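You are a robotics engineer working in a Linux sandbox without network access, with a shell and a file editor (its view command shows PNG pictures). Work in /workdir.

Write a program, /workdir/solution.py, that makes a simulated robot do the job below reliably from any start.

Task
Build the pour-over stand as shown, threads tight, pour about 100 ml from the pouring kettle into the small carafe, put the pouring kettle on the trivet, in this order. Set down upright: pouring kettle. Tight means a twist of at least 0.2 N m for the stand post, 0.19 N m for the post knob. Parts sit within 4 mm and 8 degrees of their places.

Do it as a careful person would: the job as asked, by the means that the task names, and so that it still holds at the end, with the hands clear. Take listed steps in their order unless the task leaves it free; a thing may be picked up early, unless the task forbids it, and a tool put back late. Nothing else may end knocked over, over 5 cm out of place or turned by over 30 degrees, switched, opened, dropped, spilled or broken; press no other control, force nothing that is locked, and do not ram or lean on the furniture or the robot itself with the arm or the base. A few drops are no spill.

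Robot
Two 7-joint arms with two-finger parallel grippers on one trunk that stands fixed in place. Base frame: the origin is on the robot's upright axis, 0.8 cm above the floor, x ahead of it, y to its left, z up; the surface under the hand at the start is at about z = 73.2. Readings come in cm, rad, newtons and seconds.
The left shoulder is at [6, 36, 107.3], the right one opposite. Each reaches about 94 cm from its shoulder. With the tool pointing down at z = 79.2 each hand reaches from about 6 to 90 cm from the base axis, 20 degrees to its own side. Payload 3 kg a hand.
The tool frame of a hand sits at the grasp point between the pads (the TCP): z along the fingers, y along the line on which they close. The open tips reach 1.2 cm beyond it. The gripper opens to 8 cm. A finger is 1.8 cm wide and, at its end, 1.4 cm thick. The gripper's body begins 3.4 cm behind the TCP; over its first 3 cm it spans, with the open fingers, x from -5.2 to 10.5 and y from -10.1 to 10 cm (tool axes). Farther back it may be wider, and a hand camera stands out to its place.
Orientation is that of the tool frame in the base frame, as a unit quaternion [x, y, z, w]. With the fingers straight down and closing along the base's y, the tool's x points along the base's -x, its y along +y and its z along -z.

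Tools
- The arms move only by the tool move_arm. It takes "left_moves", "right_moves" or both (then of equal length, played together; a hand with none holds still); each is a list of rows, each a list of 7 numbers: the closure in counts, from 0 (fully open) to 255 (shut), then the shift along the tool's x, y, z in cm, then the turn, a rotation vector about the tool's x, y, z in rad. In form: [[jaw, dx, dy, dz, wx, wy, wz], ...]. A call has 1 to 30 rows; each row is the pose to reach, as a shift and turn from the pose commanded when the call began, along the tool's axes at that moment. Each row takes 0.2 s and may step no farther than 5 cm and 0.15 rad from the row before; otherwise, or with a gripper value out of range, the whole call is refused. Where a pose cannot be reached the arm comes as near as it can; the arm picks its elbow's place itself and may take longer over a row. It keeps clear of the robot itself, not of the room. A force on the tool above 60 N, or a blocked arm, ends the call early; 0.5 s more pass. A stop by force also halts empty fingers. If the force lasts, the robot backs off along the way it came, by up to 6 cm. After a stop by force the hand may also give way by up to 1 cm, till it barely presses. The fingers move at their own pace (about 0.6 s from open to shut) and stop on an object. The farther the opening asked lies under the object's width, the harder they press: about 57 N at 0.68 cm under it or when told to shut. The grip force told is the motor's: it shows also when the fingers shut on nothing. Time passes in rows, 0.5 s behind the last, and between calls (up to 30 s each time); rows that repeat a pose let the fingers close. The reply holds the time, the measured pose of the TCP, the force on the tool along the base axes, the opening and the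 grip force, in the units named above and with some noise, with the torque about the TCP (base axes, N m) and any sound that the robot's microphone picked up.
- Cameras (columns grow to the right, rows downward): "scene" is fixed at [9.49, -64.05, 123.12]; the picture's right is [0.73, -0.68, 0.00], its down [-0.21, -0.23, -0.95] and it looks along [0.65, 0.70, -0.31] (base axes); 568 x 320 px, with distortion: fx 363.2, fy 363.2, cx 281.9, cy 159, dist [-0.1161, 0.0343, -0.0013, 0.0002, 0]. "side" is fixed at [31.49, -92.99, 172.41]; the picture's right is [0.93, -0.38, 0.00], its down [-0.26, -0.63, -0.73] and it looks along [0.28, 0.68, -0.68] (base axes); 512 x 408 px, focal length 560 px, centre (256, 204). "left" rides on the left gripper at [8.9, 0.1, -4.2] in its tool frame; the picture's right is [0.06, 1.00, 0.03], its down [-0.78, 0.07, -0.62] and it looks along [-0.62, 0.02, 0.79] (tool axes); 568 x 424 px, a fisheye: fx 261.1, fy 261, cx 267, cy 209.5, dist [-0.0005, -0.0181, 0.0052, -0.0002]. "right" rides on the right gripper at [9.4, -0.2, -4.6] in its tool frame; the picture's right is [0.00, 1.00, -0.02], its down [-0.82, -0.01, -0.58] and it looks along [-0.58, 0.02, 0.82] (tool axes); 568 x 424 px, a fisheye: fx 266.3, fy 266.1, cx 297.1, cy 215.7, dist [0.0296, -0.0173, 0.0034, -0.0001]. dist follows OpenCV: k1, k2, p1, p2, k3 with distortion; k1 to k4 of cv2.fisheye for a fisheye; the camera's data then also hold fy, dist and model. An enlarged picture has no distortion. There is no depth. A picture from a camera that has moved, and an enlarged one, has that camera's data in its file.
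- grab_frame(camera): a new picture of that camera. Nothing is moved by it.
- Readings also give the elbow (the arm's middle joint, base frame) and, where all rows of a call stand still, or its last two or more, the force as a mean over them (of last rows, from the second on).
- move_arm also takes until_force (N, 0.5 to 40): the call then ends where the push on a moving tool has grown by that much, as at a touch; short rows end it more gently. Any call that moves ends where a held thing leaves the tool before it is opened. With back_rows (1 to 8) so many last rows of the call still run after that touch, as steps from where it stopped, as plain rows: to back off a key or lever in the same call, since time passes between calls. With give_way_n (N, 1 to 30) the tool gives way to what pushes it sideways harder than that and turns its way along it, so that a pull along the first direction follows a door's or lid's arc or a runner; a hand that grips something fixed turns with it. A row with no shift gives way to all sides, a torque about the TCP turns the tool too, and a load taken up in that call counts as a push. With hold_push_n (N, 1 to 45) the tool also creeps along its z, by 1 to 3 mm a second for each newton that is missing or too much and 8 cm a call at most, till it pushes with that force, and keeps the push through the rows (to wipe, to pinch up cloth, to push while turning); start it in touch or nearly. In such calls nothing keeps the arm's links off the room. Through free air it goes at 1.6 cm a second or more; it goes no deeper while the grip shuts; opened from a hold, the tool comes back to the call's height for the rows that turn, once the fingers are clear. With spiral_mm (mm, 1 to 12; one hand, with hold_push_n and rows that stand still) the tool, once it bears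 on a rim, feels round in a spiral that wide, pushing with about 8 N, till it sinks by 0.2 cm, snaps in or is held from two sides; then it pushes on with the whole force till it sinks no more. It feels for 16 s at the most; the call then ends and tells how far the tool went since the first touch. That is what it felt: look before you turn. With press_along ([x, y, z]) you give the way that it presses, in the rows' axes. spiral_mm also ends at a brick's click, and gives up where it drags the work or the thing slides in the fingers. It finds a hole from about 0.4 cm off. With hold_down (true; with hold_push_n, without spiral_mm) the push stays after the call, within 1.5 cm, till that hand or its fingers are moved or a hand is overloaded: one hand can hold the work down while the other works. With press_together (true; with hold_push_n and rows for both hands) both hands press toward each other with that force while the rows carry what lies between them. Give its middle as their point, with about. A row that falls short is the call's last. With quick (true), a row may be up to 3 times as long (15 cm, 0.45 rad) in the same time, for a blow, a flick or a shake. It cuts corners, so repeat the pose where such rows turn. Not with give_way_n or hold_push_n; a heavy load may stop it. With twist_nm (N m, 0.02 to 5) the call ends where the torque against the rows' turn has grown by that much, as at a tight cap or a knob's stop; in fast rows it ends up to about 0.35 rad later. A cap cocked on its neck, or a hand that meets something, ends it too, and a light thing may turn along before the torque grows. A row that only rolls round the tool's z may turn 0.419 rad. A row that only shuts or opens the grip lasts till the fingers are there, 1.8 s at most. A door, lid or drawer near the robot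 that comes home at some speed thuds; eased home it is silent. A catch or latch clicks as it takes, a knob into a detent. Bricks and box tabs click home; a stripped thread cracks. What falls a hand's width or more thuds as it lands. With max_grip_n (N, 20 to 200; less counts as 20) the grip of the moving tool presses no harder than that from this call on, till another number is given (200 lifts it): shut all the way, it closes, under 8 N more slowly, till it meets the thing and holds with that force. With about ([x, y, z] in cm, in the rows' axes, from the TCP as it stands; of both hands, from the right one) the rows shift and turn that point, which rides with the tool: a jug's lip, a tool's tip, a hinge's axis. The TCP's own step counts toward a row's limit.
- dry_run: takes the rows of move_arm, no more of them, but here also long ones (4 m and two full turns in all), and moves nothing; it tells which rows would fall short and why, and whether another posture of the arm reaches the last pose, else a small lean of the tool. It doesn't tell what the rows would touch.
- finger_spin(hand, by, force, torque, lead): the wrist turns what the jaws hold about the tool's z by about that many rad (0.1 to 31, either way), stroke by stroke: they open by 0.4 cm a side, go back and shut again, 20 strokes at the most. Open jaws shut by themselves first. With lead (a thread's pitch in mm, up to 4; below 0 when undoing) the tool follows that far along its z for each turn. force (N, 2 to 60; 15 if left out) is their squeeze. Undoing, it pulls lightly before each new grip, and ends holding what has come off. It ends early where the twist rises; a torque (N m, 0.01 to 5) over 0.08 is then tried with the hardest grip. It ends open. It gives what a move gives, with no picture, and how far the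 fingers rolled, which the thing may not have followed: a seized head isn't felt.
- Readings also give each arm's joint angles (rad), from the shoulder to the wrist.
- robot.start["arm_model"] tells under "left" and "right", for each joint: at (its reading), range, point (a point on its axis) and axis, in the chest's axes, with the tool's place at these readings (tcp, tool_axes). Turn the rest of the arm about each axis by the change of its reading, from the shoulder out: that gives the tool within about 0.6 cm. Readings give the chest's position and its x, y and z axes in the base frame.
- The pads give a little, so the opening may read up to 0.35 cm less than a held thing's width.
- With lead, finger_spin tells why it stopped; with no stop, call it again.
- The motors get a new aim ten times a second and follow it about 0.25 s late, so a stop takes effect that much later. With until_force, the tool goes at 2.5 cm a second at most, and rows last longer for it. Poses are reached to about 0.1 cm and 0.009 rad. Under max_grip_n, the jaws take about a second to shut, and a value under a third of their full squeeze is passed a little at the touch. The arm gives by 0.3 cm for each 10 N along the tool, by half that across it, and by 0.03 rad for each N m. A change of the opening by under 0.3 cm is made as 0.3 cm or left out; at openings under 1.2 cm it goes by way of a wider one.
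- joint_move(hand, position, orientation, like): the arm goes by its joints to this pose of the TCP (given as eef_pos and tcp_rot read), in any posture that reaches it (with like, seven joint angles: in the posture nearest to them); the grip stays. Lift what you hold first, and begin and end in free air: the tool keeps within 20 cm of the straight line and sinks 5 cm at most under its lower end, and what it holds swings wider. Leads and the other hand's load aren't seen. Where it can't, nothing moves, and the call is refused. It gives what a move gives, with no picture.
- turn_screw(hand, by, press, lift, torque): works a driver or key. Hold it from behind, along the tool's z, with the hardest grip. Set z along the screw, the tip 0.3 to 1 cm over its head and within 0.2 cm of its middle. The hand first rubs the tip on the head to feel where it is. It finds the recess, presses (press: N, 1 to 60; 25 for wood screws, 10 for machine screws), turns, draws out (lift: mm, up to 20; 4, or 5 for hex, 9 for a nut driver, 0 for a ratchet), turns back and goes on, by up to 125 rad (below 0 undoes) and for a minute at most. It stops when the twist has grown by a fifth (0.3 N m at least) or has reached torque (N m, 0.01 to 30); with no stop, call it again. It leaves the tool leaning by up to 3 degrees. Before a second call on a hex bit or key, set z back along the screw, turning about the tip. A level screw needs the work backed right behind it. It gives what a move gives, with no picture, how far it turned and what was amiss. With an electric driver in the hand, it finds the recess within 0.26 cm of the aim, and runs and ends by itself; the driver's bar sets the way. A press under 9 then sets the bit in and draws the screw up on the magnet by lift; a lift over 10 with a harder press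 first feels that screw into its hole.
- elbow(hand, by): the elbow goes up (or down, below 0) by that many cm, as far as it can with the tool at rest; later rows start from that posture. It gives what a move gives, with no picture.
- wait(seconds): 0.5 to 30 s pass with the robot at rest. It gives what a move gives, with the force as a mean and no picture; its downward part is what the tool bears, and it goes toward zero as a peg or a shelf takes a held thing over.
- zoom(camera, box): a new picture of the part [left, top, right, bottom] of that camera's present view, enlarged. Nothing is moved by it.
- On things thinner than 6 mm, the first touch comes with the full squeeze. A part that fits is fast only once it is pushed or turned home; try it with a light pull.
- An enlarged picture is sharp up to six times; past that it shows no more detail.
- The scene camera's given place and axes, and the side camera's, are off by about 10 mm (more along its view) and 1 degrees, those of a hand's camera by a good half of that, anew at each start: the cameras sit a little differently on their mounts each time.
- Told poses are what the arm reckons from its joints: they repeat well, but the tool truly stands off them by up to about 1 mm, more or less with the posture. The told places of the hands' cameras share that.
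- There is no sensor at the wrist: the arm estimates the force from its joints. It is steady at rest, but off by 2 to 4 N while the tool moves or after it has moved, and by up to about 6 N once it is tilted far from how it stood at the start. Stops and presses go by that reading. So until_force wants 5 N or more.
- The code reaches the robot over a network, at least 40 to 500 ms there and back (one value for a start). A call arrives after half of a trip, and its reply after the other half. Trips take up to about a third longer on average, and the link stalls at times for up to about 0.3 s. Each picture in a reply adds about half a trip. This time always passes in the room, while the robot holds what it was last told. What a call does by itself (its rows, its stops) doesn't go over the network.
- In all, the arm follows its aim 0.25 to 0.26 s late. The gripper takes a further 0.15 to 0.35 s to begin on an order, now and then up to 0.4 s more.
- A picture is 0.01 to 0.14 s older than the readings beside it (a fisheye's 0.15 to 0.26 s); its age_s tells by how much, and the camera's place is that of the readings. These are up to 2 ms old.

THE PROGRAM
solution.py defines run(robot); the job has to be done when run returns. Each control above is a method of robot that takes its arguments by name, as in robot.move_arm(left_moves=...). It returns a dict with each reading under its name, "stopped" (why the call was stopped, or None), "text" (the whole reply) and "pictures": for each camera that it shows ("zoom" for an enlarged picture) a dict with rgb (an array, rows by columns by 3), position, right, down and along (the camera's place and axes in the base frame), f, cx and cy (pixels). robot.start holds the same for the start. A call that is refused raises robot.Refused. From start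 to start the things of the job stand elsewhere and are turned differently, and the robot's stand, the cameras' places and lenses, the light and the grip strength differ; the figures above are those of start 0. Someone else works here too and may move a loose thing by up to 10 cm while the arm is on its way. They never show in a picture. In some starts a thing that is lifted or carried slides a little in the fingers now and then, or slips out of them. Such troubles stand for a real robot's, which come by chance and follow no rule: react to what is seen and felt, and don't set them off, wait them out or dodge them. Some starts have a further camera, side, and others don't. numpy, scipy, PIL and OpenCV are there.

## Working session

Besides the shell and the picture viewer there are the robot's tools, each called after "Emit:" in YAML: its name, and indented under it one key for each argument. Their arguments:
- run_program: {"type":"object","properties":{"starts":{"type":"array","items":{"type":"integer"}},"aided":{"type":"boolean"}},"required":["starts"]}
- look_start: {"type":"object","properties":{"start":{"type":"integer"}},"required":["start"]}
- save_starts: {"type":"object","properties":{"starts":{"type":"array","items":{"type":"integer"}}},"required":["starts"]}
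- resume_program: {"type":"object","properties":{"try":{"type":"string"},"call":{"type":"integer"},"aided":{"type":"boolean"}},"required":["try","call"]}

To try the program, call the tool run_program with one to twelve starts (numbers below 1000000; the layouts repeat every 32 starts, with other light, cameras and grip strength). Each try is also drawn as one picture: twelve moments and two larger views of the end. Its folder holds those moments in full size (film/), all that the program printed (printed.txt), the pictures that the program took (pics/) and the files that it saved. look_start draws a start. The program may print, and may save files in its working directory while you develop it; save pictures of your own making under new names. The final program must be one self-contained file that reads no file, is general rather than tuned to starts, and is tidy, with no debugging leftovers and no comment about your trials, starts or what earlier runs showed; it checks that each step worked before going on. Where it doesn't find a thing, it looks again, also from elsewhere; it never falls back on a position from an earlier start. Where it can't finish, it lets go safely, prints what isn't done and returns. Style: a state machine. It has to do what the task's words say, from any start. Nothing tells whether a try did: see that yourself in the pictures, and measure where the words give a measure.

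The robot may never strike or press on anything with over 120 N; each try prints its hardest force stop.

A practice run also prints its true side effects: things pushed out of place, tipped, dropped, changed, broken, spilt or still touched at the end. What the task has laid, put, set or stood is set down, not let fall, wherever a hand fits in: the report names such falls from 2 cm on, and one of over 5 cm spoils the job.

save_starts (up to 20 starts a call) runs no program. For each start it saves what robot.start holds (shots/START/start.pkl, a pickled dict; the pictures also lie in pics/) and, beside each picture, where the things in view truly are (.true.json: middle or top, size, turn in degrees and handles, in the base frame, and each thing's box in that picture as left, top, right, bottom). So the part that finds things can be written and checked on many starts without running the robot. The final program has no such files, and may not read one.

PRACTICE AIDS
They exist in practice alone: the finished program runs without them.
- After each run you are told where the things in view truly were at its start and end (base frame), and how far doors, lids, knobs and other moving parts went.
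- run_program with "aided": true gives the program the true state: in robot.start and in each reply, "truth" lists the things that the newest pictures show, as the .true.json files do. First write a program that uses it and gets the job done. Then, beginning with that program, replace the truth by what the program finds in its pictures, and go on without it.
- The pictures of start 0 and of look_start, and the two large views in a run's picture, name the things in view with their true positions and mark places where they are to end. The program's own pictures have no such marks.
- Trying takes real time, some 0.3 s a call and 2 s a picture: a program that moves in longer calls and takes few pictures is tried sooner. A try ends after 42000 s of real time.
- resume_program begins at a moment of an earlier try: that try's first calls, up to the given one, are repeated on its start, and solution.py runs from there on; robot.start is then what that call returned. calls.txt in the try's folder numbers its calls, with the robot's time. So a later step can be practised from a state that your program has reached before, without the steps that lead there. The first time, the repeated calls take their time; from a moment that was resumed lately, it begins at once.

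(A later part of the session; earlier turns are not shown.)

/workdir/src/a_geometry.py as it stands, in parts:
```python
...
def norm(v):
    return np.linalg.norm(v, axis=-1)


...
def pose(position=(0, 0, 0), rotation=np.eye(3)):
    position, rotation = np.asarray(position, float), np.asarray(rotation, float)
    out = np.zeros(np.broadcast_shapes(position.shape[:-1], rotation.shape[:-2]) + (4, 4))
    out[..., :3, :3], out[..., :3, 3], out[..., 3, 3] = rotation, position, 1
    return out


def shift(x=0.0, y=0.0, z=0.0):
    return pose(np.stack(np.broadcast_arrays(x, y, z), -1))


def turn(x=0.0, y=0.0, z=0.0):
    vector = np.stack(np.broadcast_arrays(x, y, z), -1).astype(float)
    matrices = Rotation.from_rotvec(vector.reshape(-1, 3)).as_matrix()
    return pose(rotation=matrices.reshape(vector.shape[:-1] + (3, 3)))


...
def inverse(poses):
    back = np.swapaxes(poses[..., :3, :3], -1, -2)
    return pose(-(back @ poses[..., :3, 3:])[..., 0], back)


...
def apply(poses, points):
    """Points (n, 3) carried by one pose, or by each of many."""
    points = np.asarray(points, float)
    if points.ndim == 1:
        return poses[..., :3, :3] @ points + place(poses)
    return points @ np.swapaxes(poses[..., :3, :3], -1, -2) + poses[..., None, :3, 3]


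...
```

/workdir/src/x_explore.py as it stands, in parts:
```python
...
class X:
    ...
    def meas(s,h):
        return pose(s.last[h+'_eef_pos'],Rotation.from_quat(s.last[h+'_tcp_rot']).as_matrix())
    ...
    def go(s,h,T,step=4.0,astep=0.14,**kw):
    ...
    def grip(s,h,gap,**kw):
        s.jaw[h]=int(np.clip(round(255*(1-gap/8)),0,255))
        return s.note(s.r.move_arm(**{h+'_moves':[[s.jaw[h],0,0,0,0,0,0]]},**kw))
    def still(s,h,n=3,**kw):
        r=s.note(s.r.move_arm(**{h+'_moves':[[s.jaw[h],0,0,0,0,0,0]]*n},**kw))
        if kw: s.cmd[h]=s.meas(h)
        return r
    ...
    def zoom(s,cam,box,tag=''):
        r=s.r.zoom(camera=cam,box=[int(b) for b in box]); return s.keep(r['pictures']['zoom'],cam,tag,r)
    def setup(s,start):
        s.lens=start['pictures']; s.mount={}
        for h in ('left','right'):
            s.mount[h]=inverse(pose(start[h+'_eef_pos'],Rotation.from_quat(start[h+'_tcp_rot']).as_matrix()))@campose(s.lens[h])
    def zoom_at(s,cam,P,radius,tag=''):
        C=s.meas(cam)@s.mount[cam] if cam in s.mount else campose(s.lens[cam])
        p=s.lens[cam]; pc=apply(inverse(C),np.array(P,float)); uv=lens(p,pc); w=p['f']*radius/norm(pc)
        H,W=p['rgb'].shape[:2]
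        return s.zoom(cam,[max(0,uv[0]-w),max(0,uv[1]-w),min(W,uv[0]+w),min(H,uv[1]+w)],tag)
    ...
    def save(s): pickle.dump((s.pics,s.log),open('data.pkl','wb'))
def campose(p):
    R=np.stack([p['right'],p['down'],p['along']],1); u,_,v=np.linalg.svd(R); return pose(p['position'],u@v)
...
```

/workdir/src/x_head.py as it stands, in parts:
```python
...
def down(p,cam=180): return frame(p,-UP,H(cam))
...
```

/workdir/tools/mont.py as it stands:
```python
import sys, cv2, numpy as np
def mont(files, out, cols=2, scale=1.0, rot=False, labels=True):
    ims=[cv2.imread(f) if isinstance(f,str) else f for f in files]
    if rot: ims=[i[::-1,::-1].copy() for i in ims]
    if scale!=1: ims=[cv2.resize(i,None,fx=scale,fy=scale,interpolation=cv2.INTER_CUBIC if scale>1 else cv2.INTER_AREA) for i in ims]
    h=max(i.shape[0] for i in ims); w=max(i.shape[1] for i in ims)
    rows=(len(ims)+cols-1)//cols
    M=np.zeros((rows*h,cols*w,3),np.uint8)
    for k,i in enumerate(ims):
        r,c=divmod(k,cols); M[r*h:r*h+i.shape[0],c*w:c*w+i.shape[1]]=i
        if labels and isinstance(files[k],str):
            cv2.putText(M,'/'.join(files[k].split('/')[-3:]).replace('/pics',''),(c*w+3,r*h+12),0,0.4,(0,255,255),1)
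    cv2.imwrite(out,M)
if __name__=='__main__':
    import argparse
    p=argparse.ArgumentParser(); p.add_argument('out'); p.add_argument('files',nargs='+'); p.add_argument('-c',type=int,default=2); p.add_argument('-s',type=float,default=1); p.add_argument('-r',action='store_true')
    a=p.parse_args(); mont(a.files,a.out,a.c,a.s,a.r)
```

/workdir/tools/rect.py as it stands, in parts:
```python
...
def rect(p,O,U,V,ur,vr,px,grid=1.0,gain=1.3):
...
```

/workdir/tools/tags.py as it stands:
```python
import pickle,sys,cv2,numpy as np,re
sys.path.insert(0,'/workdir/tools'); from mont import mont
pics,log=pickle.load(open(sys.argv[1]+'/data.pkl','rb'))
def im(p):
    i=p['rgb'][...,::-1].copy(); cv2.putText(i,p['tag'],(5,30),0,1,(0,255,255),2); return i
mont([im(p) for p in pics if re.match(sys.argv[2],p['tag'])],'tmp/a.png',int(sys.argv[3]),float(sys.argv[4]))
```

Emit:
resume_program:
  try: "011_start10"
  call: 127
  aided: true

```text
start 10: the program ran to its end; ended at 597 s after 87 calls; force stops 0; side effects: the hand isn't clear of po arm; picture: runs/016_start10/film.png
truly, at the start (base frame, cm): cork pad middle [54.7, 26.9, 74.7], turned -76.0 degrees; small carafe middle [76.6, 37.3, 80.2], turned -38.0 degrees; brass arm middle [58.3, 14.7, 75.0], turned -75.0 degrees; cone dripper middle [71.3, 48.0, 77.6], turned -47.0 degrees; stand post middle [51.6, 42.5, 75.4], turned 131.0 degrees; post knob middle [69.7, 35.9, 75.0], turned -145.0 degrees; pouring kettle middle [72.8, -8.3, 79.1], turned -158.0 degrees; trivet top [64.6, 0.1, 74.8], turned -168.0 degrees; trivet middle [64.6, 0.1, 74.4], turned -78.0 degrees
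truly, at the end (base frame, cm): cork pad middle [74.2, 15.5, 76.1], turned -76.0 degrees; small carafe middle [74.2, 15.7, 82.7], turned -36.0 degrees; brass arm middle [72.2, 18.8, 91.5], turned -74.0 degrees; cone dripper middle [71.1, 47.8, 77.6], turned -47.0 degrees; stand post middle [70.8, 24.0, 84.8], turned -168.0 degrees; post knob middle [70.8, 24.0, 93.5], turned 56.0 degrees; pouring kettle middle [72.8, -8.3, 79.1], turned -158.0 degrees; trivet top [64.6, 0.1, 74.8], turned -168.0 degrees; stand base middle [73.0, 18.4, 75.5], turned -68.0 degrees; trivet middle [64.6, 0.1, 74.4], turned -78.0 degrees; pour-over stand leaflet middle [103.6, 17.5, 87.3], turned -71.0 degrees; sample box inner wall middle [80.6, -21.6, 74.2], turned to -0.0 degrees (shut 90.0, open 0.0); sample box wall top middle [81.3, -24.4, 74.2], turned to -0.0 degrees (shut 90.0, open 0.0)
truly, parts that move: sample box inner wall turns from 90 (shut) to 0 (open) degrees: -0 at the start, -0 to -0 on the way, -0 at the end; sample box wall top turns from 90 (shut) to 0 (open) degrees: -0 at the start, -0 to -0 on the way, -0 at the end
spin .45 0.09 4.28 -1.508 the twist at the wrist rose to the torque asked for 0.419 [56.0, -69.0, -168.0, -68.0]
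spin .45 0.02 3.97 -1.517 the twist at the wrist rose to the torque asked for 0.017 [56.0, -69.0, -168.0, -68.0]
free undo 0.16 3.97 -1.429 None None [56.0, -69.0, -168.0, -68.0]
shut 0.12 2.55 -1.431 None None [56.0, -69.0, -168.0, -68.0]
undo 0 -0.03 2.55 -1.41 None None [58.0, -69.0, -168.0, -68.0]
undo 1 -0.09 2.55 -1.391 None None [59.0, -69.0, -168.0, -68.0]
undo 2 0.02 2.55 -1.372 None None [60.0, -68.0, -168.0, -68.0]
undo 3 0.02 2.55 -1.358 None None [61.0, -68.0, -168.0, -68.0]
undo 4 -0.02 2.55 -1.339 None None [63.0, -67.0, -168.0, -68.0]
undo 5 0.0 2.55 -1.316 None None [64.0, -66.0, -168.0, -68.0]
undo 6 0.08 2.55 -1.302 None None [65.0, -66.0, -168.0, -68.0]
undo 7 -0.12 2.55 -1.281 None None [66.0, -66.0, -168.0, -68.0]
undo 8 0.13 2.55 -1.262 None None [68.0, -66.0, -168.0, -68.0]
undo 9 0.04 2.55 -1.241 None None [69.0, -66.0, -168.0, -68.0]
do 0 -0.04 2.55 -1.258 None None [68.0, -66.0, -168.0, -68.0]
do 1 0.17 2.55 -1.274 None None [67.0, -66.0, -168.0, -68.0]
do 2 0.08 2.55 -1.295 None None [66.0, -67.0, -168.0, -68.0]
do 3 0.07 2.55 -1.314 None None [65.0, -68.0, -168.0, -68.0]
do 4 0.1 2.55 -1.33 None None [64.0, -68.0, -168.0, -68.0]
do 5 0.14 2.55 -1.351 None None [62.0, -69.0, -168.0, -68.0]
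do 6 0.06 2.55 -1.374 None None [61.0, -70.0, -168.0, -68.0]
do 7 0.04 2.55 -1.389 None None [62.0, -73.0, -168.0, -68.0]
do 8 0.12 2.55 -1.412 None None [61.0, -74.0, -168.0, -68.0]
do 9 0.23 2.55 -1.426 None None [60.0, -74.0, -168.0, -68.0]
do 10 0.16 2.55 -1.443 None None [59.0, -74.0, -168.0, -68.0]
do 11 0.33 2.55 -1.463 None None [58.0, -74.0, -168.0, -68.0]
do 12 0.28 2.55 -1.482 None None [57.0, -74.0, -168.0, -68.0]
do 13 0.59 2.55 -1.492 None None [56.0, -74.0, -168.0, -68.0]
do 14 1.03 2.55 -1.499 None None [56.0, -74.0, -168.0, -68.0]
open -0.04 3.93 -1.524 None None [56.0, -74.0, -168.0, -68.0]
```

```bash
cd /workdir
python - <<'EOF'
import pickle
pics,log=pickle.load(open('runs/004_start0/data.pkl','rb'))
print([(i,p['cam'][0],p['tag']) for i,p in enumerate(pics)])
print({k:v for k,v in pics[1].items() if k not in('rgb','state','truth')})
pics,log=pickle.load(open('runs/005_start0/data.pkl','rb'))
print([(i,p['cam'][0],p['tag']) for i,p in enumerate(pics)])
print(pickle.load(open('data/cal0.pkl','rb')))
EOF
cat tools/rect.py; python tools/tags.py runs/004_start0 fing 3 1
```

```text
[(0, 'l', 'cal'), (1, 'l', 'cal'), (2, 'l', 'base'), (3, 'l', 'cal'), (4, 'l', 'cal'), (5, 'l', 'base'), (6, 'l', 'cal'), (7, 'l', 'cal'), (8, 'l', 'base'), (9, 'l', 'cal'), (10, 'l', 'cal'), (11, 'l', 'base'), (12, 'l', 'cal'), (13, 'l', 'cal'), (14, 'l', 'base'), (15, 'l', 'cal'), (16, 'l', 'cal'), (17, 'l', 'base'), (18, 'l', 'cal'), (19, 'l', 'cal'), (20, 'l', 'base'), (21, 'l', 'fingers'), (22, 'l', 'fingers'), (23, 'l', 'fingers'), (24, 'l', 'cork'), (25, 'l', 'knob'), (26, 'l', 'post'), (27, 'l', 'arm'), (28, 'l', 'hub'), (29, 'l', 'carafe'), (30, 'l', 'dripper'), (31, 'r', 'cal'), (32, 'r', 'cal'), (33, 'r', 'base'), (34, 'r', 'cal'), (35, 'r', 'cal'), (36, 'r', 'base'),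 (37, 'r', 'cal'), (38, 'r', 'cal'), (39, 'r', 'base'), (40, 'r', 'cal'), (41, 'r', 'cal'), (42, 'r', 'base'), (43, 'r', 'cal'), (44, 'r', 'cal'), (45, 'r', 'base'), (46, 'r', 'cal'), (47, 'r', 'cal'), (48, 'r', 'base'), (49, 'r', 'cal'), (50, 'r', 'cal'), (51, 'r', 'base'), (52, 'r', 'fingers'), (53, 'r', 'fingers'), (54, 'r', 'fingers')]
{'position': array([ 59.3 ,   8.12, 113.05]), 'right': array([ 3.448e-01,  9.387e-01, -8.000e-04]), 'down': array([ 0.8497, -0.3118,  0.4253]), 'along': array([ 0.399 , -0.1473, -0.9051]), 'f': 377.4, 'cx': 285.1, 'cy': 286.4, 'age_s': 0.193, 'cam': 'left', 'tag': 'cal'}
[(0, 'l', 'carafe'), (1, 'l', 'cork'), (2, 'l', 'knob'), (3, 'l', 'dripper'), (4, 'l', 'arm'), (5, 'l', 'base'), (6, 'l', 'stud'), (7, 'r', 'kettletop'), (8, 'r', 'kettlein'), (9, 'r', 'kettletop'), (10, 'r', 'kettlein'), (11, 'r', 'kettlein'), (12, 'r', 'kettle'), (13, 'r', 'kettle'), (14, 'r', 'spout'), (15, 'r', 'hand'), (16, 'r', 'hand'), (17, 'r', 'hand'), (18, 'r', 'hand'), (19, 'r', 'hand')]
{'left': array([0.07617056, 0.30605939, 0.04046003, 0.00248889, 0.01311793,
       0.01134647]), 'right': array([ 0.15130504, -0.13428325,  0.07638586, -0.00750409, -0.00610093,
        0.00880375])}
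import sys; sys.path.insert(0,'/workdir/src'); sys.path.insert(0,'/workdir/tools')
from siftba import *
cal=pickle.load(open('/workdir/data/cal0.pkl','rb'))
def rect(p,O,U,V,ur,vr,px,grid=1.0,gain=1.3):
    C=campose(p)@delta(cal[p['cam']]) if p['cam'] in cal else campose(p)
    u=np.arange(ur[0],ur[1],1/px); v=np.arange(vr[1],vr[0],-1/px)
    P=np.array(O)+u[None,:,None]*np.array(U)+v[:,None,None]*np.array(V)
    uv=lens(p,apply(inverse(C),P.reshape(-1,3))).reshape(len(v),len(u),2).astype(np.float32)
    im=cv2.remap(p['rgb'][...,::-1].copy(),uv[...,0],uv[...,1],cv2.INTER_CUBIC); im=(255*(im/255.)**(1/gain)).astype(np.uint8); o=im.copy()
    for a in np.arange(np.ceil(ur[0]/grid)*grid,ur[1],grid):
        x=int(round((a-ur[0])*px)); cv2.line(o,(x,0),(x,len(v)),(255,255,0),1)
    for a in np.arange(np.ceil(vr[0]/grid)*grid,vr[1],grid):
        y=int(round((vr[1]-a)*px)); cv2.line(o,(0,y),(len(u),y),(255,255,0),1)
    im=cv2.addWeighted(im,0.75,o,0.25,0)
    for a in np.arange(np.ceil(ur[0]/grid)*grid,ur[1],grid): cv2.putText(im,'%g'%a,(int(round((a-ur[0])*px))+1,10),0,0.35,(255,255,255),1)
    for a in np.arange(np.ceil(vr[0]/grid)*grid,vr[1],grid): cv2.putText(im,'%g'%a,(0,int(round((vr[1]-a)*px))-1),0,0.35,(255,255,255),1)
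    return im
def side(p,O,ur,vr,px,**k):
    d=np.array(O)-p['position']; U=unit(np.cross(d,UP)); return rect(p,O,U,UP,ur,vr,px,**k)
```

View /workdir/tmp/a.png

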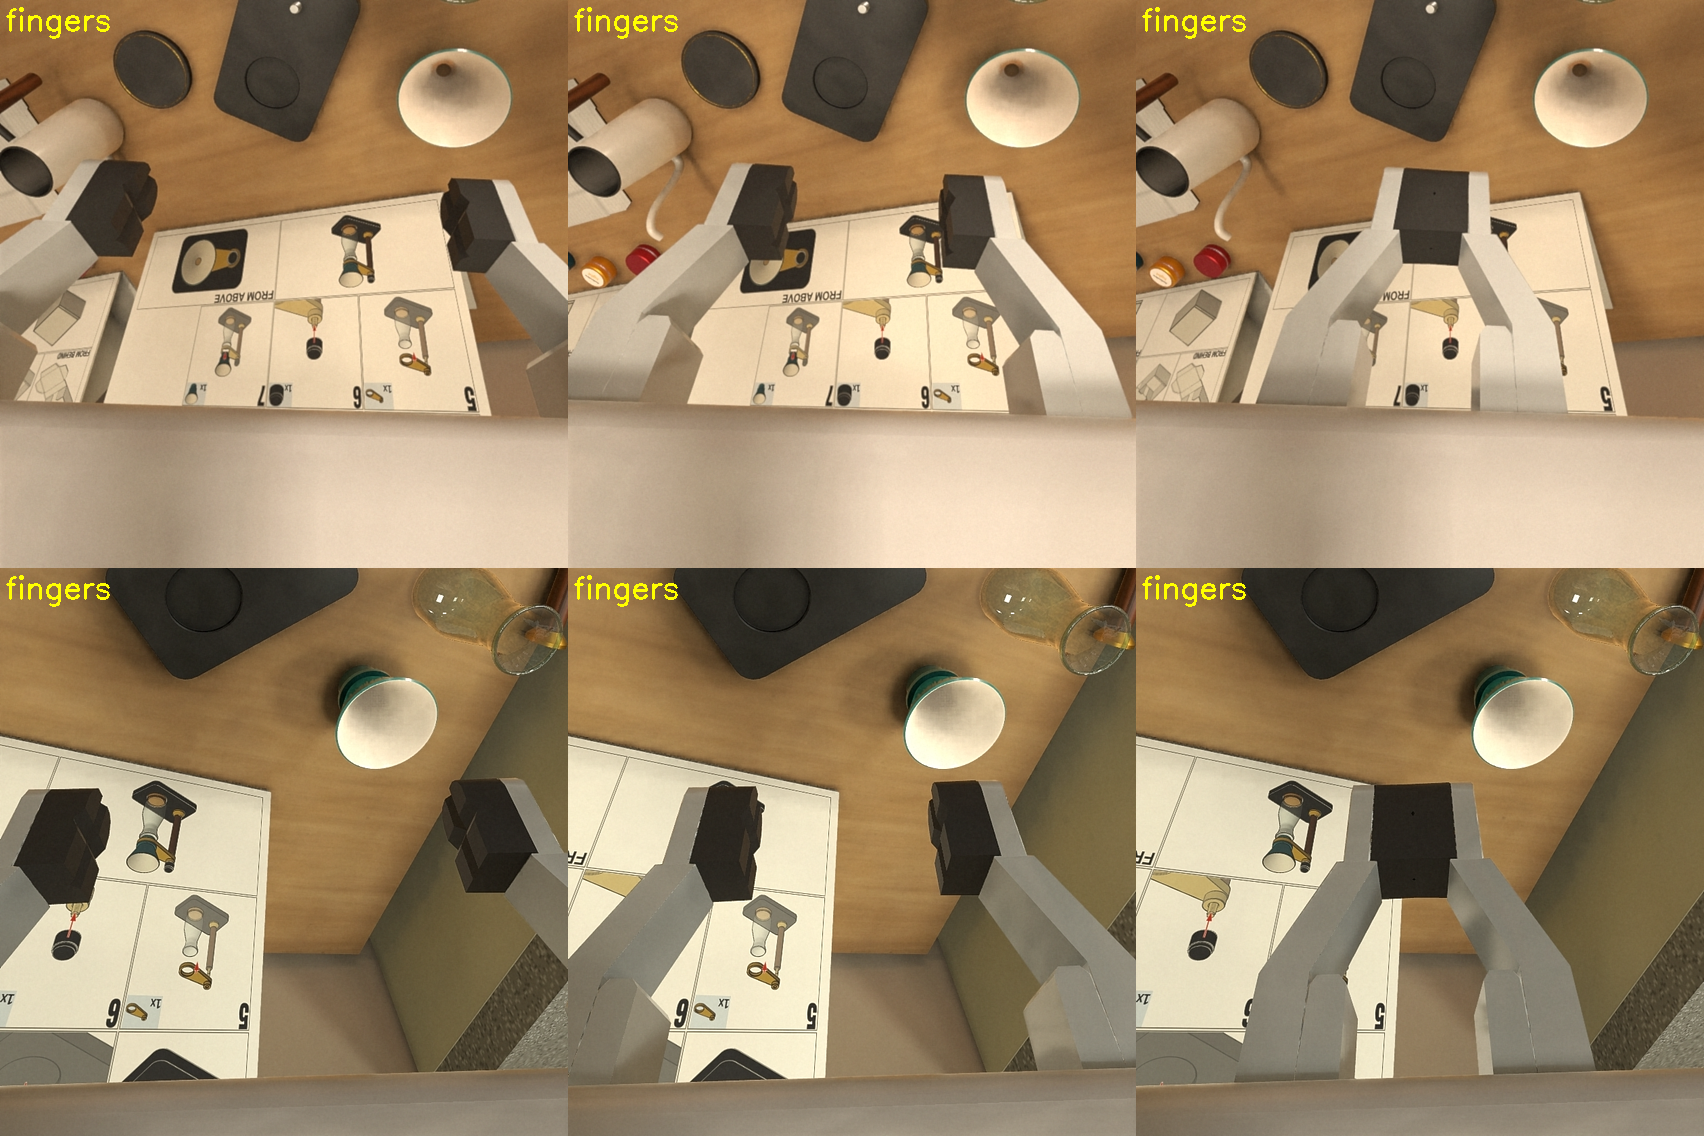

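```bash
cd /workdir && python - <<'EOF'
import sys; sys.path.insert(0,'tools')
from rect import *
from mont import mont
pics,log=pickle.load(open('runs/004_start0/data.pkl','rb'))
st=pickle.load(open('shots/0/start.pkl','rb'))
out=[]
for i in (22,23,53,54):
    p=pics[i]; h=p['cam']
    M=inverse(pose(st[h+'_eef_pos'],Rotation.from_quat(st[h+'_tcp_rot']).as_matrix()))@campose(st['pictures'][h])
    T=campose(p)@inverse(M)
    print(p['state'][h+'_finger_gap'])
    out.append(rect(p,apply(T,[0.95,0,0]),T[:3,1],T[:3,2],(-5,5),(-4,2),90,grid=.5))
mont(out,'tmp/a.png',2)
EOF
```

```text
4.0
0.0
4.0
0.0
```

View /workdir/tmp/a.png

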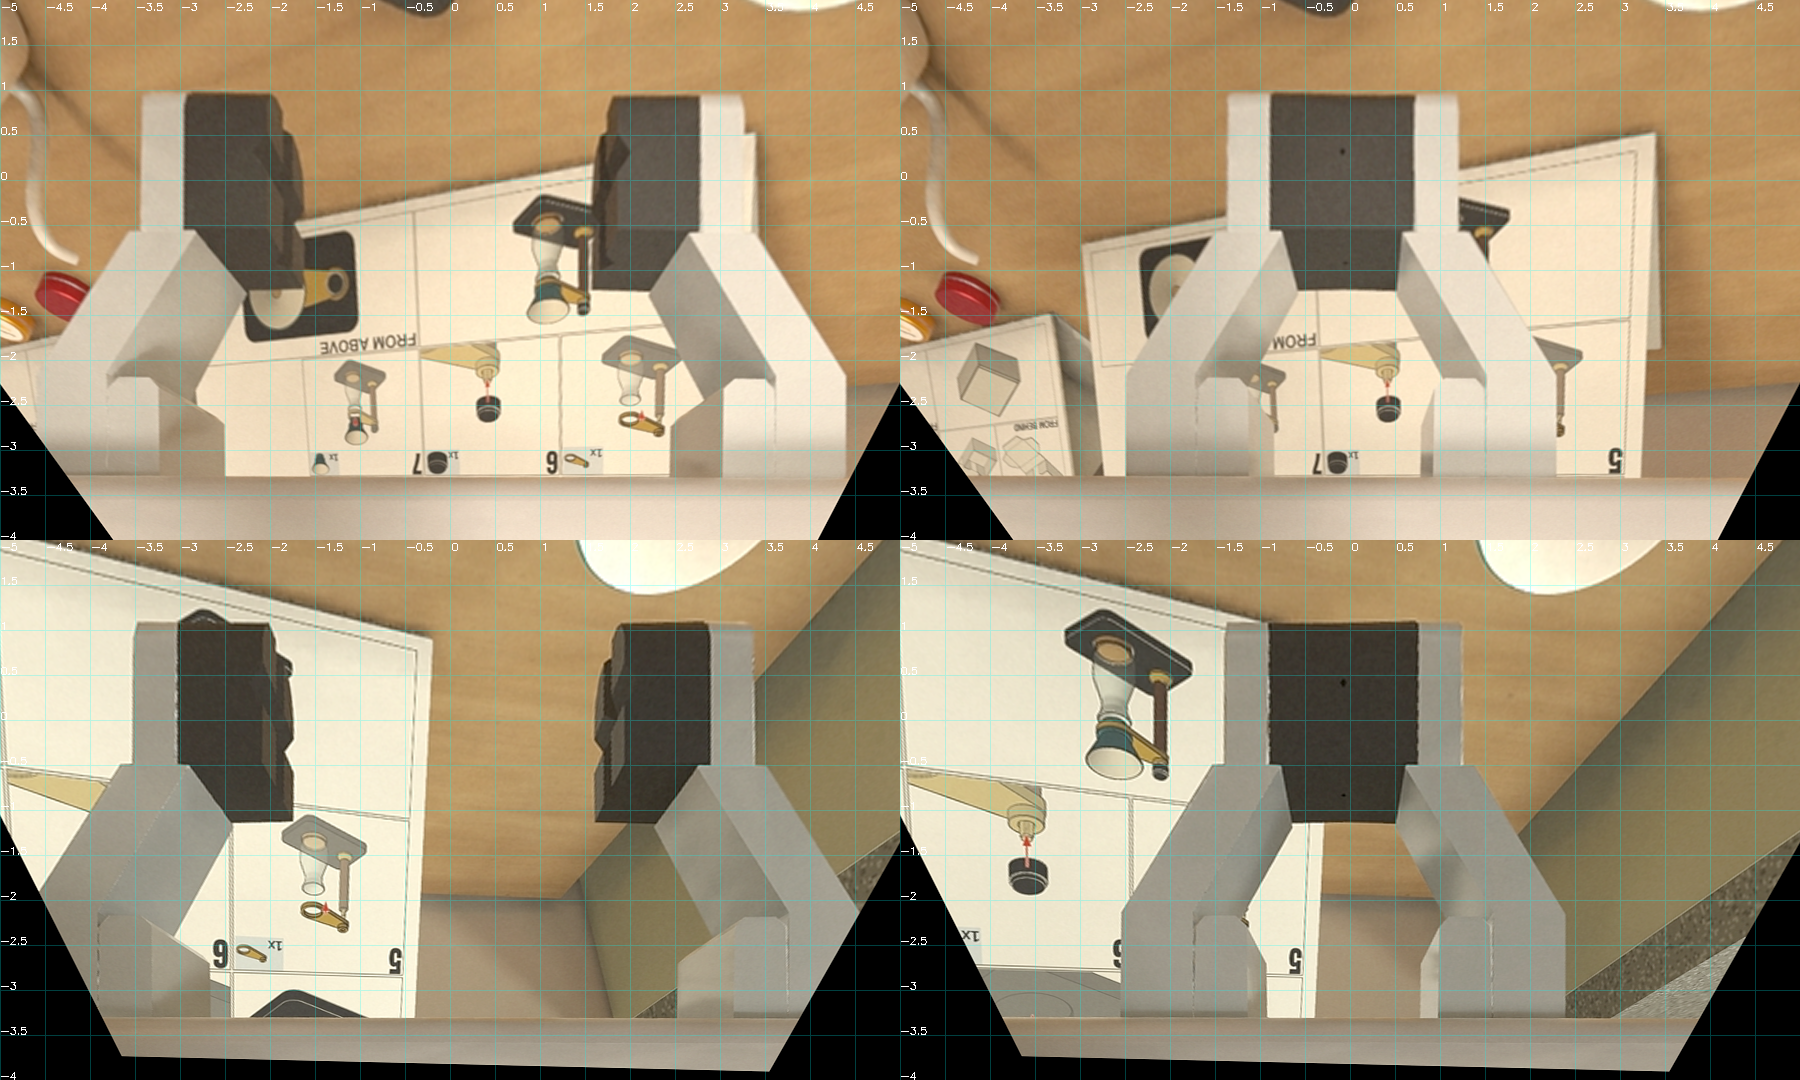

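```bash
cd /workdir && cat > solution.py <<'EOF'
import sys; sys.path.insert(0,'/workdir/src')
from x_head import *
def run(robot):
    x=X(robot); x.setup(robot.start); T={t['name']:t for t in robot.start['truth'] if 'centre' in t}
    def upd(p): T.update({t['name']:t for t in p['truth'] if 'centre' in t})
    try:
        for h in('left','right'):
            for gap in (8,3):
                x.grip(h,gap); x.still(h,2)
                x.zoom_at(h,apply(x.meas(h),[0.9,0,-1]),gap/2+2.2,'fing')
            x.grip(h,8)
        z=T['cork pad']['foot_top_z'][0]; yb=(T['cone dripper']['centre'][1]+T['cork pad']['centre'][1])/4+T['pouring kettle']['centre'][1]/2+3
        home=dict(x.cmd)
        def V(x0,y0,az=0,tilt=18,side=0,h=47): return shift(x0,y0,z+h)@turn(x=np.radians(side))@turn(z=np.radians(az))@turn(y=np.radians(tilt))@down([0,0,0])
        def shot(h,r,tag): x.zoom(h,[284-r,max(0,190-r),284+r,190+r],tag); upd(x.pics[-1])
        for h,s in(('left',1),('right',-1)):
            o='right' if h=='left' else 'left'
            x.go(o,down([45,-s*55,124]))
            x.go(h,V(68,yb+s*26,side=-s*5)); shot(h,170,'survey')
            x.go(h,V(66,yb+s*6,side=s*12,tilt=14)); shot(h,170,'survey')
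            if 'stand base' in T:
                b=np.array(T['stand base']['centre']); sh=np.array([6,36*s,b[2]]); d=b-sh
                if norm(d)<76:
                    for az in (0,-100,100): 
                        if az==100: x.go(h,down(b+UP*30))
                        x.go(h,down(b+UP*30,180+az)); x.zoom_at(h,b,12,'base')
                    x.go(h,down(b+UP*35))
            x.go(h,down([55,s*36,124]))
        print([(n,t['centre'],t['yaw']) for n,t in T.items() if 'leaflet' in n or 'base' in n])
    finally: x.log.append(T); x.save()
EOF
```

```text
(no output)
```

Emit:
run_program:
  starts: [0,1,2,3]
  aided: true

```text
start 0: the program ran to its end; ended at 30 s after 26 calls; force stops 0; side effects: none; picture: runs/017_start0/film.png
truly, at the start (base frame, cm): cork pad middle [62.5, 13.9, 73.9], turned -75.0 degrees; small carafe middle [70.0, 16.1, 79.3], turned -132.0 degrees; brass arm middle [59.6, -2.7, 74.2], turned 116.0 degrees; cone dripper middle [81.8, 12.9, 76.7], turned -177.0 degrees; stand post middle [62.6, 27.8, 74.6], turned -170.0 degrees; post knob middle [58.8, 20.1, 74.1], turned -63.0 degrees; pouring kettle middle [76.2, -31.9, 78.3], turned -170.0 degrees; trivet top [71.3, -19.2, 73.9], turned 174.0 degrees
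truly, at the end (base frame, cm): cork pad middle [62.5, 13.9, 73.9], turned -75.0 degrees; small carafe middle [70.0, 16.1, 79.3], turned -132.0 degrees; brass arm middle [59.6, -2.7, 74.2], turned 116.0 degrees; cone dripper middle [81.8, 12.9, 76.7], turned -177.0 degrees; stand post middle [62.6, 27.8, 74.6], turned -170.0 degrees; post knob middle [58.8, 20.1, 74.1], turned -63.0 degrees; pouring kettle middle [76.2, -31.9, 78.3], turned -170.0 degrees; trivet top [71.3, -19.2, 73.9], turned 174.0 degrees
off left (np.float64(12.379866719799532), np.float64(0.187657549075127)) chest axes: [[1.0, -0.0001, -0.0001], [0.0001, 1.0, -0.0001], [0.0001, 0.0001, 1.0]]
[]

start 1: the program ran to its end; ended at 31 s after 26 calls; force stops 0; side effects: none; picture: runs/017_start1/film.png
truly, at the start (base frame, cm): cork pad middle [66.8, 25.3, 73.9], turned -93.0 degrees; small carafe middle [73.5, 40.3, 79.4], turned -32.0 degrees; brass arm middle [67.0, 9.7, 74.2], turned -76.0 degrees; cone dripper middle [89.3, 29.6, 76.8], turned -49.0 degrees; stand post middle [72.3, 32.6, 74.7], turned 141.0 degrees; post knob middle [60.7, 35.6, 74.2], turned 170.0 degrees; pouring kettle middle [79.8, -18.2, 78.4], turned -162.0 degrees; trivet top [71.8, -7.5, 74.0], turned -155.0 degrees
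truly, at the end (base frame, cm): cork pad middle [66.8, 25.3, 73.9], turned -93.0 degrees; small carafe middle [73.5, 40.3, 79.4], turned -32.0 degrees; brass arm middle [67.0, 9.7, 74.2], turned -76.0 degrees; cone dripper middle [89.3, 29.6, 76.8], turned -49.0 degrees; stand post middle [72.3, 32.6, 74.7], turned 141.0 degrees; post knob middle [60.7, 35.6, 74.2], turned 170.0 degrees; pouring kettle middle [79.8, -18.2, 78.4], turned -162.0 degrees; trivet top [71.8, -7.5, 74.0], turned -155.0 degrees
off right (np.float64(14.516026487989063), np.float64(0.22071000207277183)) chest axes: [[1.0, 0.0, 0.0001], [0.0, 1.0, 0.0], [-0.0001, 0.0, 1.0]]
[]

start 2: the program ran to its end; ended at 31 s after 26 calls; force stops 0; side effects: none; picture: runs/017_start2/film.png
truly, at the start (base frame, cm): cork pad middle [81.1, 22.1, 75.1], turned 99.0 degrees; small carafe middle [71.6, 21.5, 80.6], turned -105.0 degrees; brass arm middle [60.2, 0.7, 75.4], turned -90.0 degrees; cone dripper middle [81.3, 12.2, 78.0], turned 119.0 degrees; stand post middle [61.4, 26.7, 75.7], turned 152.0 degrees; post knob middle [58.4, 12.8, 75.4], turned -38.0 degrees; pouring kettle middle [81.5, -25.2, 79.5], turned 174.0 degrees; trivet top [61.4, -20.0, 75.1], turned -160.0 degrees
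truly, at the end (base frame, cm): cork pad middle [81.1, 22.1, 75.1], turned 99.0 degrees; small carafe middle [71.6, 21.5, 80.6], turned -105.0 degrees; brass arm middle [60.2, 0.7, 75.4], turned -90.0 degrees; cone dripper middle [81.3, 12.2, 78.0], turned 119.0 degrees; stand post middle [61.4, 26.7, 75.7], turned 152.0 degrees; post knob middle [58.4, 12.8, 75.4], turned -38.0 degrees; pouring kettle middle [81.5, -25.2, 79.5], turned 174.0 degrees; trivet top [61.4, -20.0, 75.1], turned -160.0 degrees
off left (np.float64(8.840646186789742), np.float64(0.1317237514264671)) chest axes: [[1.0, -0.0001, -0.0001], [0.0001, 1.0, -0.0001], [0.0001, 0.0001, 1.0]]
off right (np.float64(6.342564544409461), np.float64(0.09690748268725939)) chest axes: [[1.0, 0.0001, 0.0], [-0.0001, 1.0, -0.0001], [0.0, 0.0001, 1.0]]
[]

start 3: the program ran to its end; ended at 33 s after 26 calls; force stops 0; side effects: none; picture: runs/017_start3/film.png
truly, at the start (base frame, cm): cork pad middle [64.7, 41.9, 75.6], turned 124.0 degrees; small carafe middle [67.3, 27.8, 81.0], turned 48.0 degrees; brass arm middle [61.8, 12.7, 75.9], turned -87.0 degrees; cone dripper middle [74.9, 44.2, 78.4], turned -90.0 degrees; stand post middle [52.1, 42.1, 76.2], turned 61.0 degrees; post knob middle [54.9, 34.0, 75.8], turned -155.0 degrees; pouring kettle middle [79.1, -12.0, 80.0], turned 114.0 degrees; trivet top [63.7, -2.0, 75.6], turned -179.0 degrees
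truly, at the end (base frame, cm): cork pad middle [64.7, 41.9, 75.6], turned 124.0 degrees; small carafe middle [67.3, 27.8, 81.0], turned 48.0 degrees; brass arm middle [61.8, 12.7, 75.9], turned -87.0 degrees; cone dripper middle [74.9, 44.2, 78.4], turned -90.0 degrees; stand post middle [52.1, 42.1, 76.2], turned 61.0 degrees; post knob middle [54.9, 34.0, 75.8], turned -155.0 degrees; pouring kettle middle [79.1, -12.0, 80.0], turned 114.0 degrees; trivet top [63.7, -2.0, 75.6], turned -179.0 degrees
off right (np.float64(3.593887171295171), np.float64(0.024409148494465783)) chest axes: [[1.0, 0.0, 0.0001], [0.0, 1.0, 0.0], [-0.0001, 0.0, 1.0]]
off right (np.float64(22.91726914359562), np.float64(0.29235034444654767)) chest axes: [[1.0, 0.0, -0.0001], [0.0, 1.0, 0.0], [0.0001, 0.0, 1.0]]
[]
```

```bash
cd /workdir; ls runs; python tools/tags.py runs/018_start1 . 4 .7
```

```text
001_start0
003_start0
004_start0
005_start0
006_start10
007_start10
008_start10
009_start10
010_start10
011_start10
012_start10
013_start10
014_start10
015_start10
016_start10
017_start0
017_start1
017_start2
017_start3Traceback (most recent call last):
  File "/workdir/tools/tags.py", line 3, in <module>
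    pics,log=pickle.load(open(sys.argv[1]+'/data.pkl','rb'))
                         ~~~~^^^^^^^^^^^^^^^^^^^^^^^^^^^^^^
FileNotFoundError: [Errno 2] No such file or directory: 'runs/018_start1/data.pkl'
```

View /workdir/tmp/a.png

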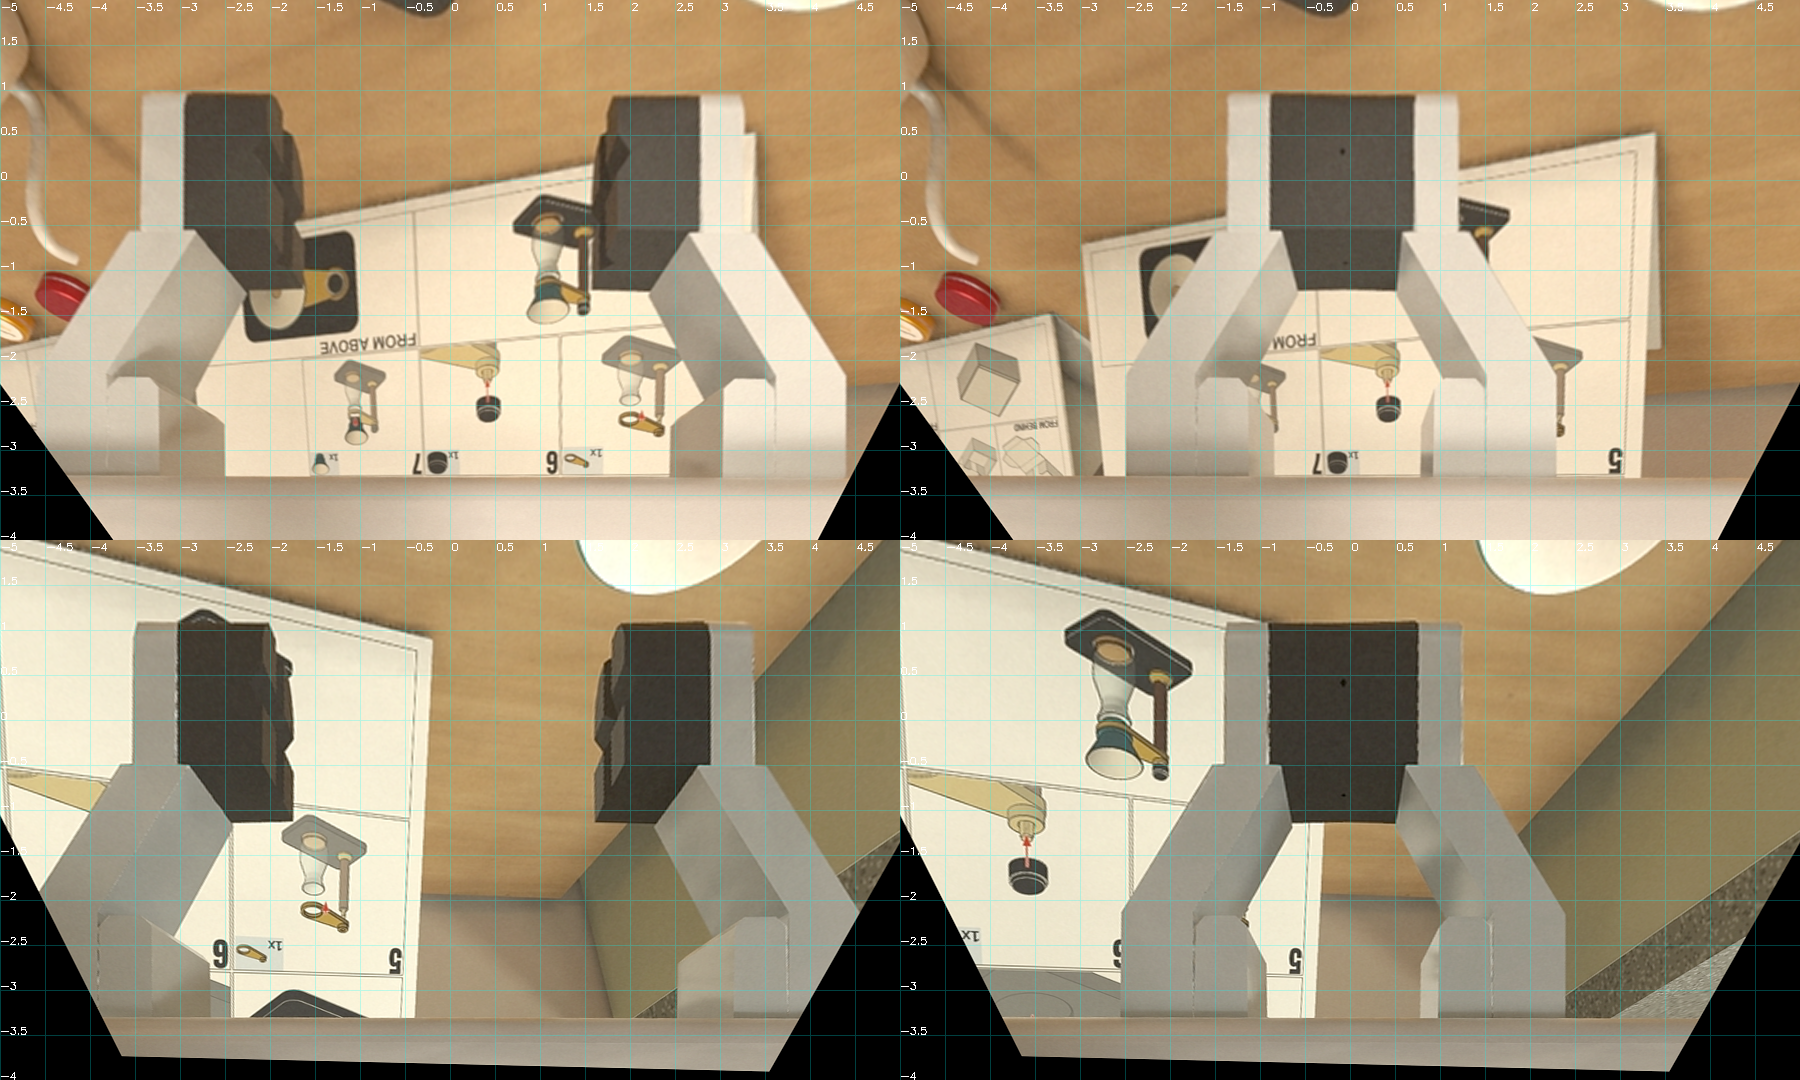

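```bash
cd /workdir && python tools/tags.py runs/017_start1 . 4 .7
```

```text
(no output)
```

View /workdir/tmp/a.png

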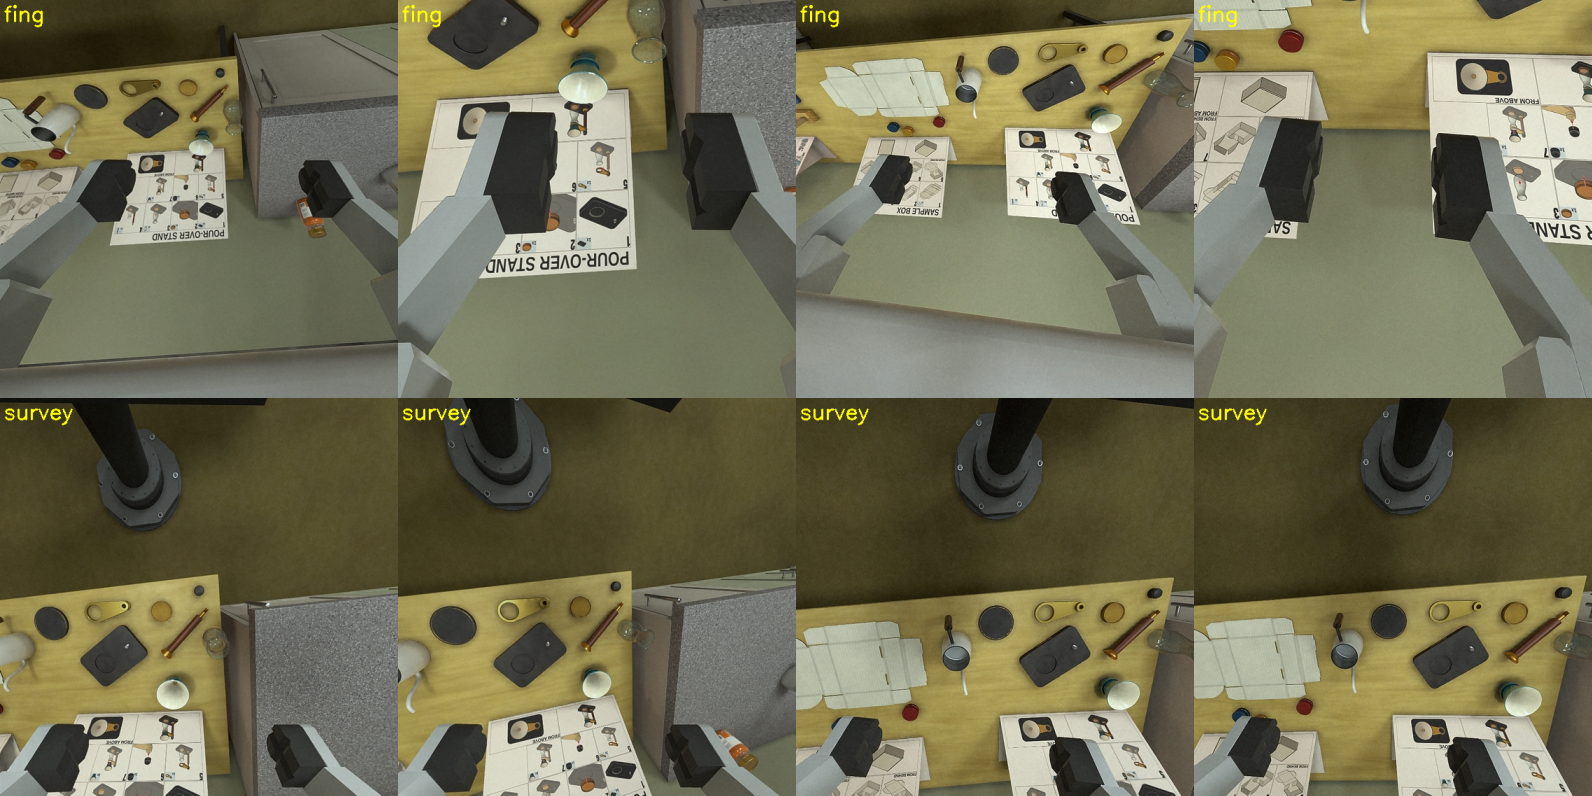

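```bash
cd /workdir && cat > solution.py <<'EOF'
import sys; sys.path.insert(0,'/workdir/src')
from x_head import *
def run(robot):
    x=X(robot); x.setup(robot.start); T={t['name']:t for t in robot.start['truth']}
    try:
        for h in('left','right'):
            for y in(-5.3,5.3): x.zoom_at(h,apply(x.meas(h),[0.9,y,-1.2]),3.2,'fing')
            x.grip(h,2); x.still(h,2)
            x.zoom_at(h,apply(x.meas(h),[0.9,0,-1.4]),3.7,'fing')
            x.grip(h,8)
        z=T['cork pad']['foot_top_z'][0]; yb=(T['cone dripper']['centre'][1]+T['cork pad']['centre'][1])/4+T['pouring kettle']['centre'][1]/2+3
        def V(x0,y0,az=0,tilt=6,side=0,h=42): return shift(x0,y0,z+h)@turn(x=np.radians(side))@turn(z=np.radians(az))@turn(y=np.radians(tilt))@down([0,0,0])
        for h,s in(('left',1),('right',-1)):
            o='right' if h=='left' else 'left'
            x.go(o,down([42,-s*58,124]))
            x.go(h,V(70,yb+s*26,side=-s*3)); x.zoom_at(h,[72,yb+s*20,z+3],28,'survey')
            x.go(h,V(62,yb+s*6,side=s*5,tilt=0)); x.zoom_at(h,[72,yb+s*20,z+3],27,'survey'); x.zoom_at(h,[72,yb-s*15,z+3],27,'survey')
            b=np.array(T['trivet'].get('top') or T['trivet']['centre']); sh=np.array([6,36*s,b[2]]); d=b-sh
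            if norm(d)<76:
                for az in (0,-120,120): 
                    if az==120: x.go(h,down(b+UP*24))
                    x.go(h,down(b+UP*24,180+az)); x.zoom_at(h,b,8,'trivet')
                x.go(h,down(b+UP*45)); x.zoom_at(h,b,8,'trivet')
            x.go(h,down([55,s*36,124]))
    finally: x.log.append(T); x.save()
EOF
```

```text
(no output)
```

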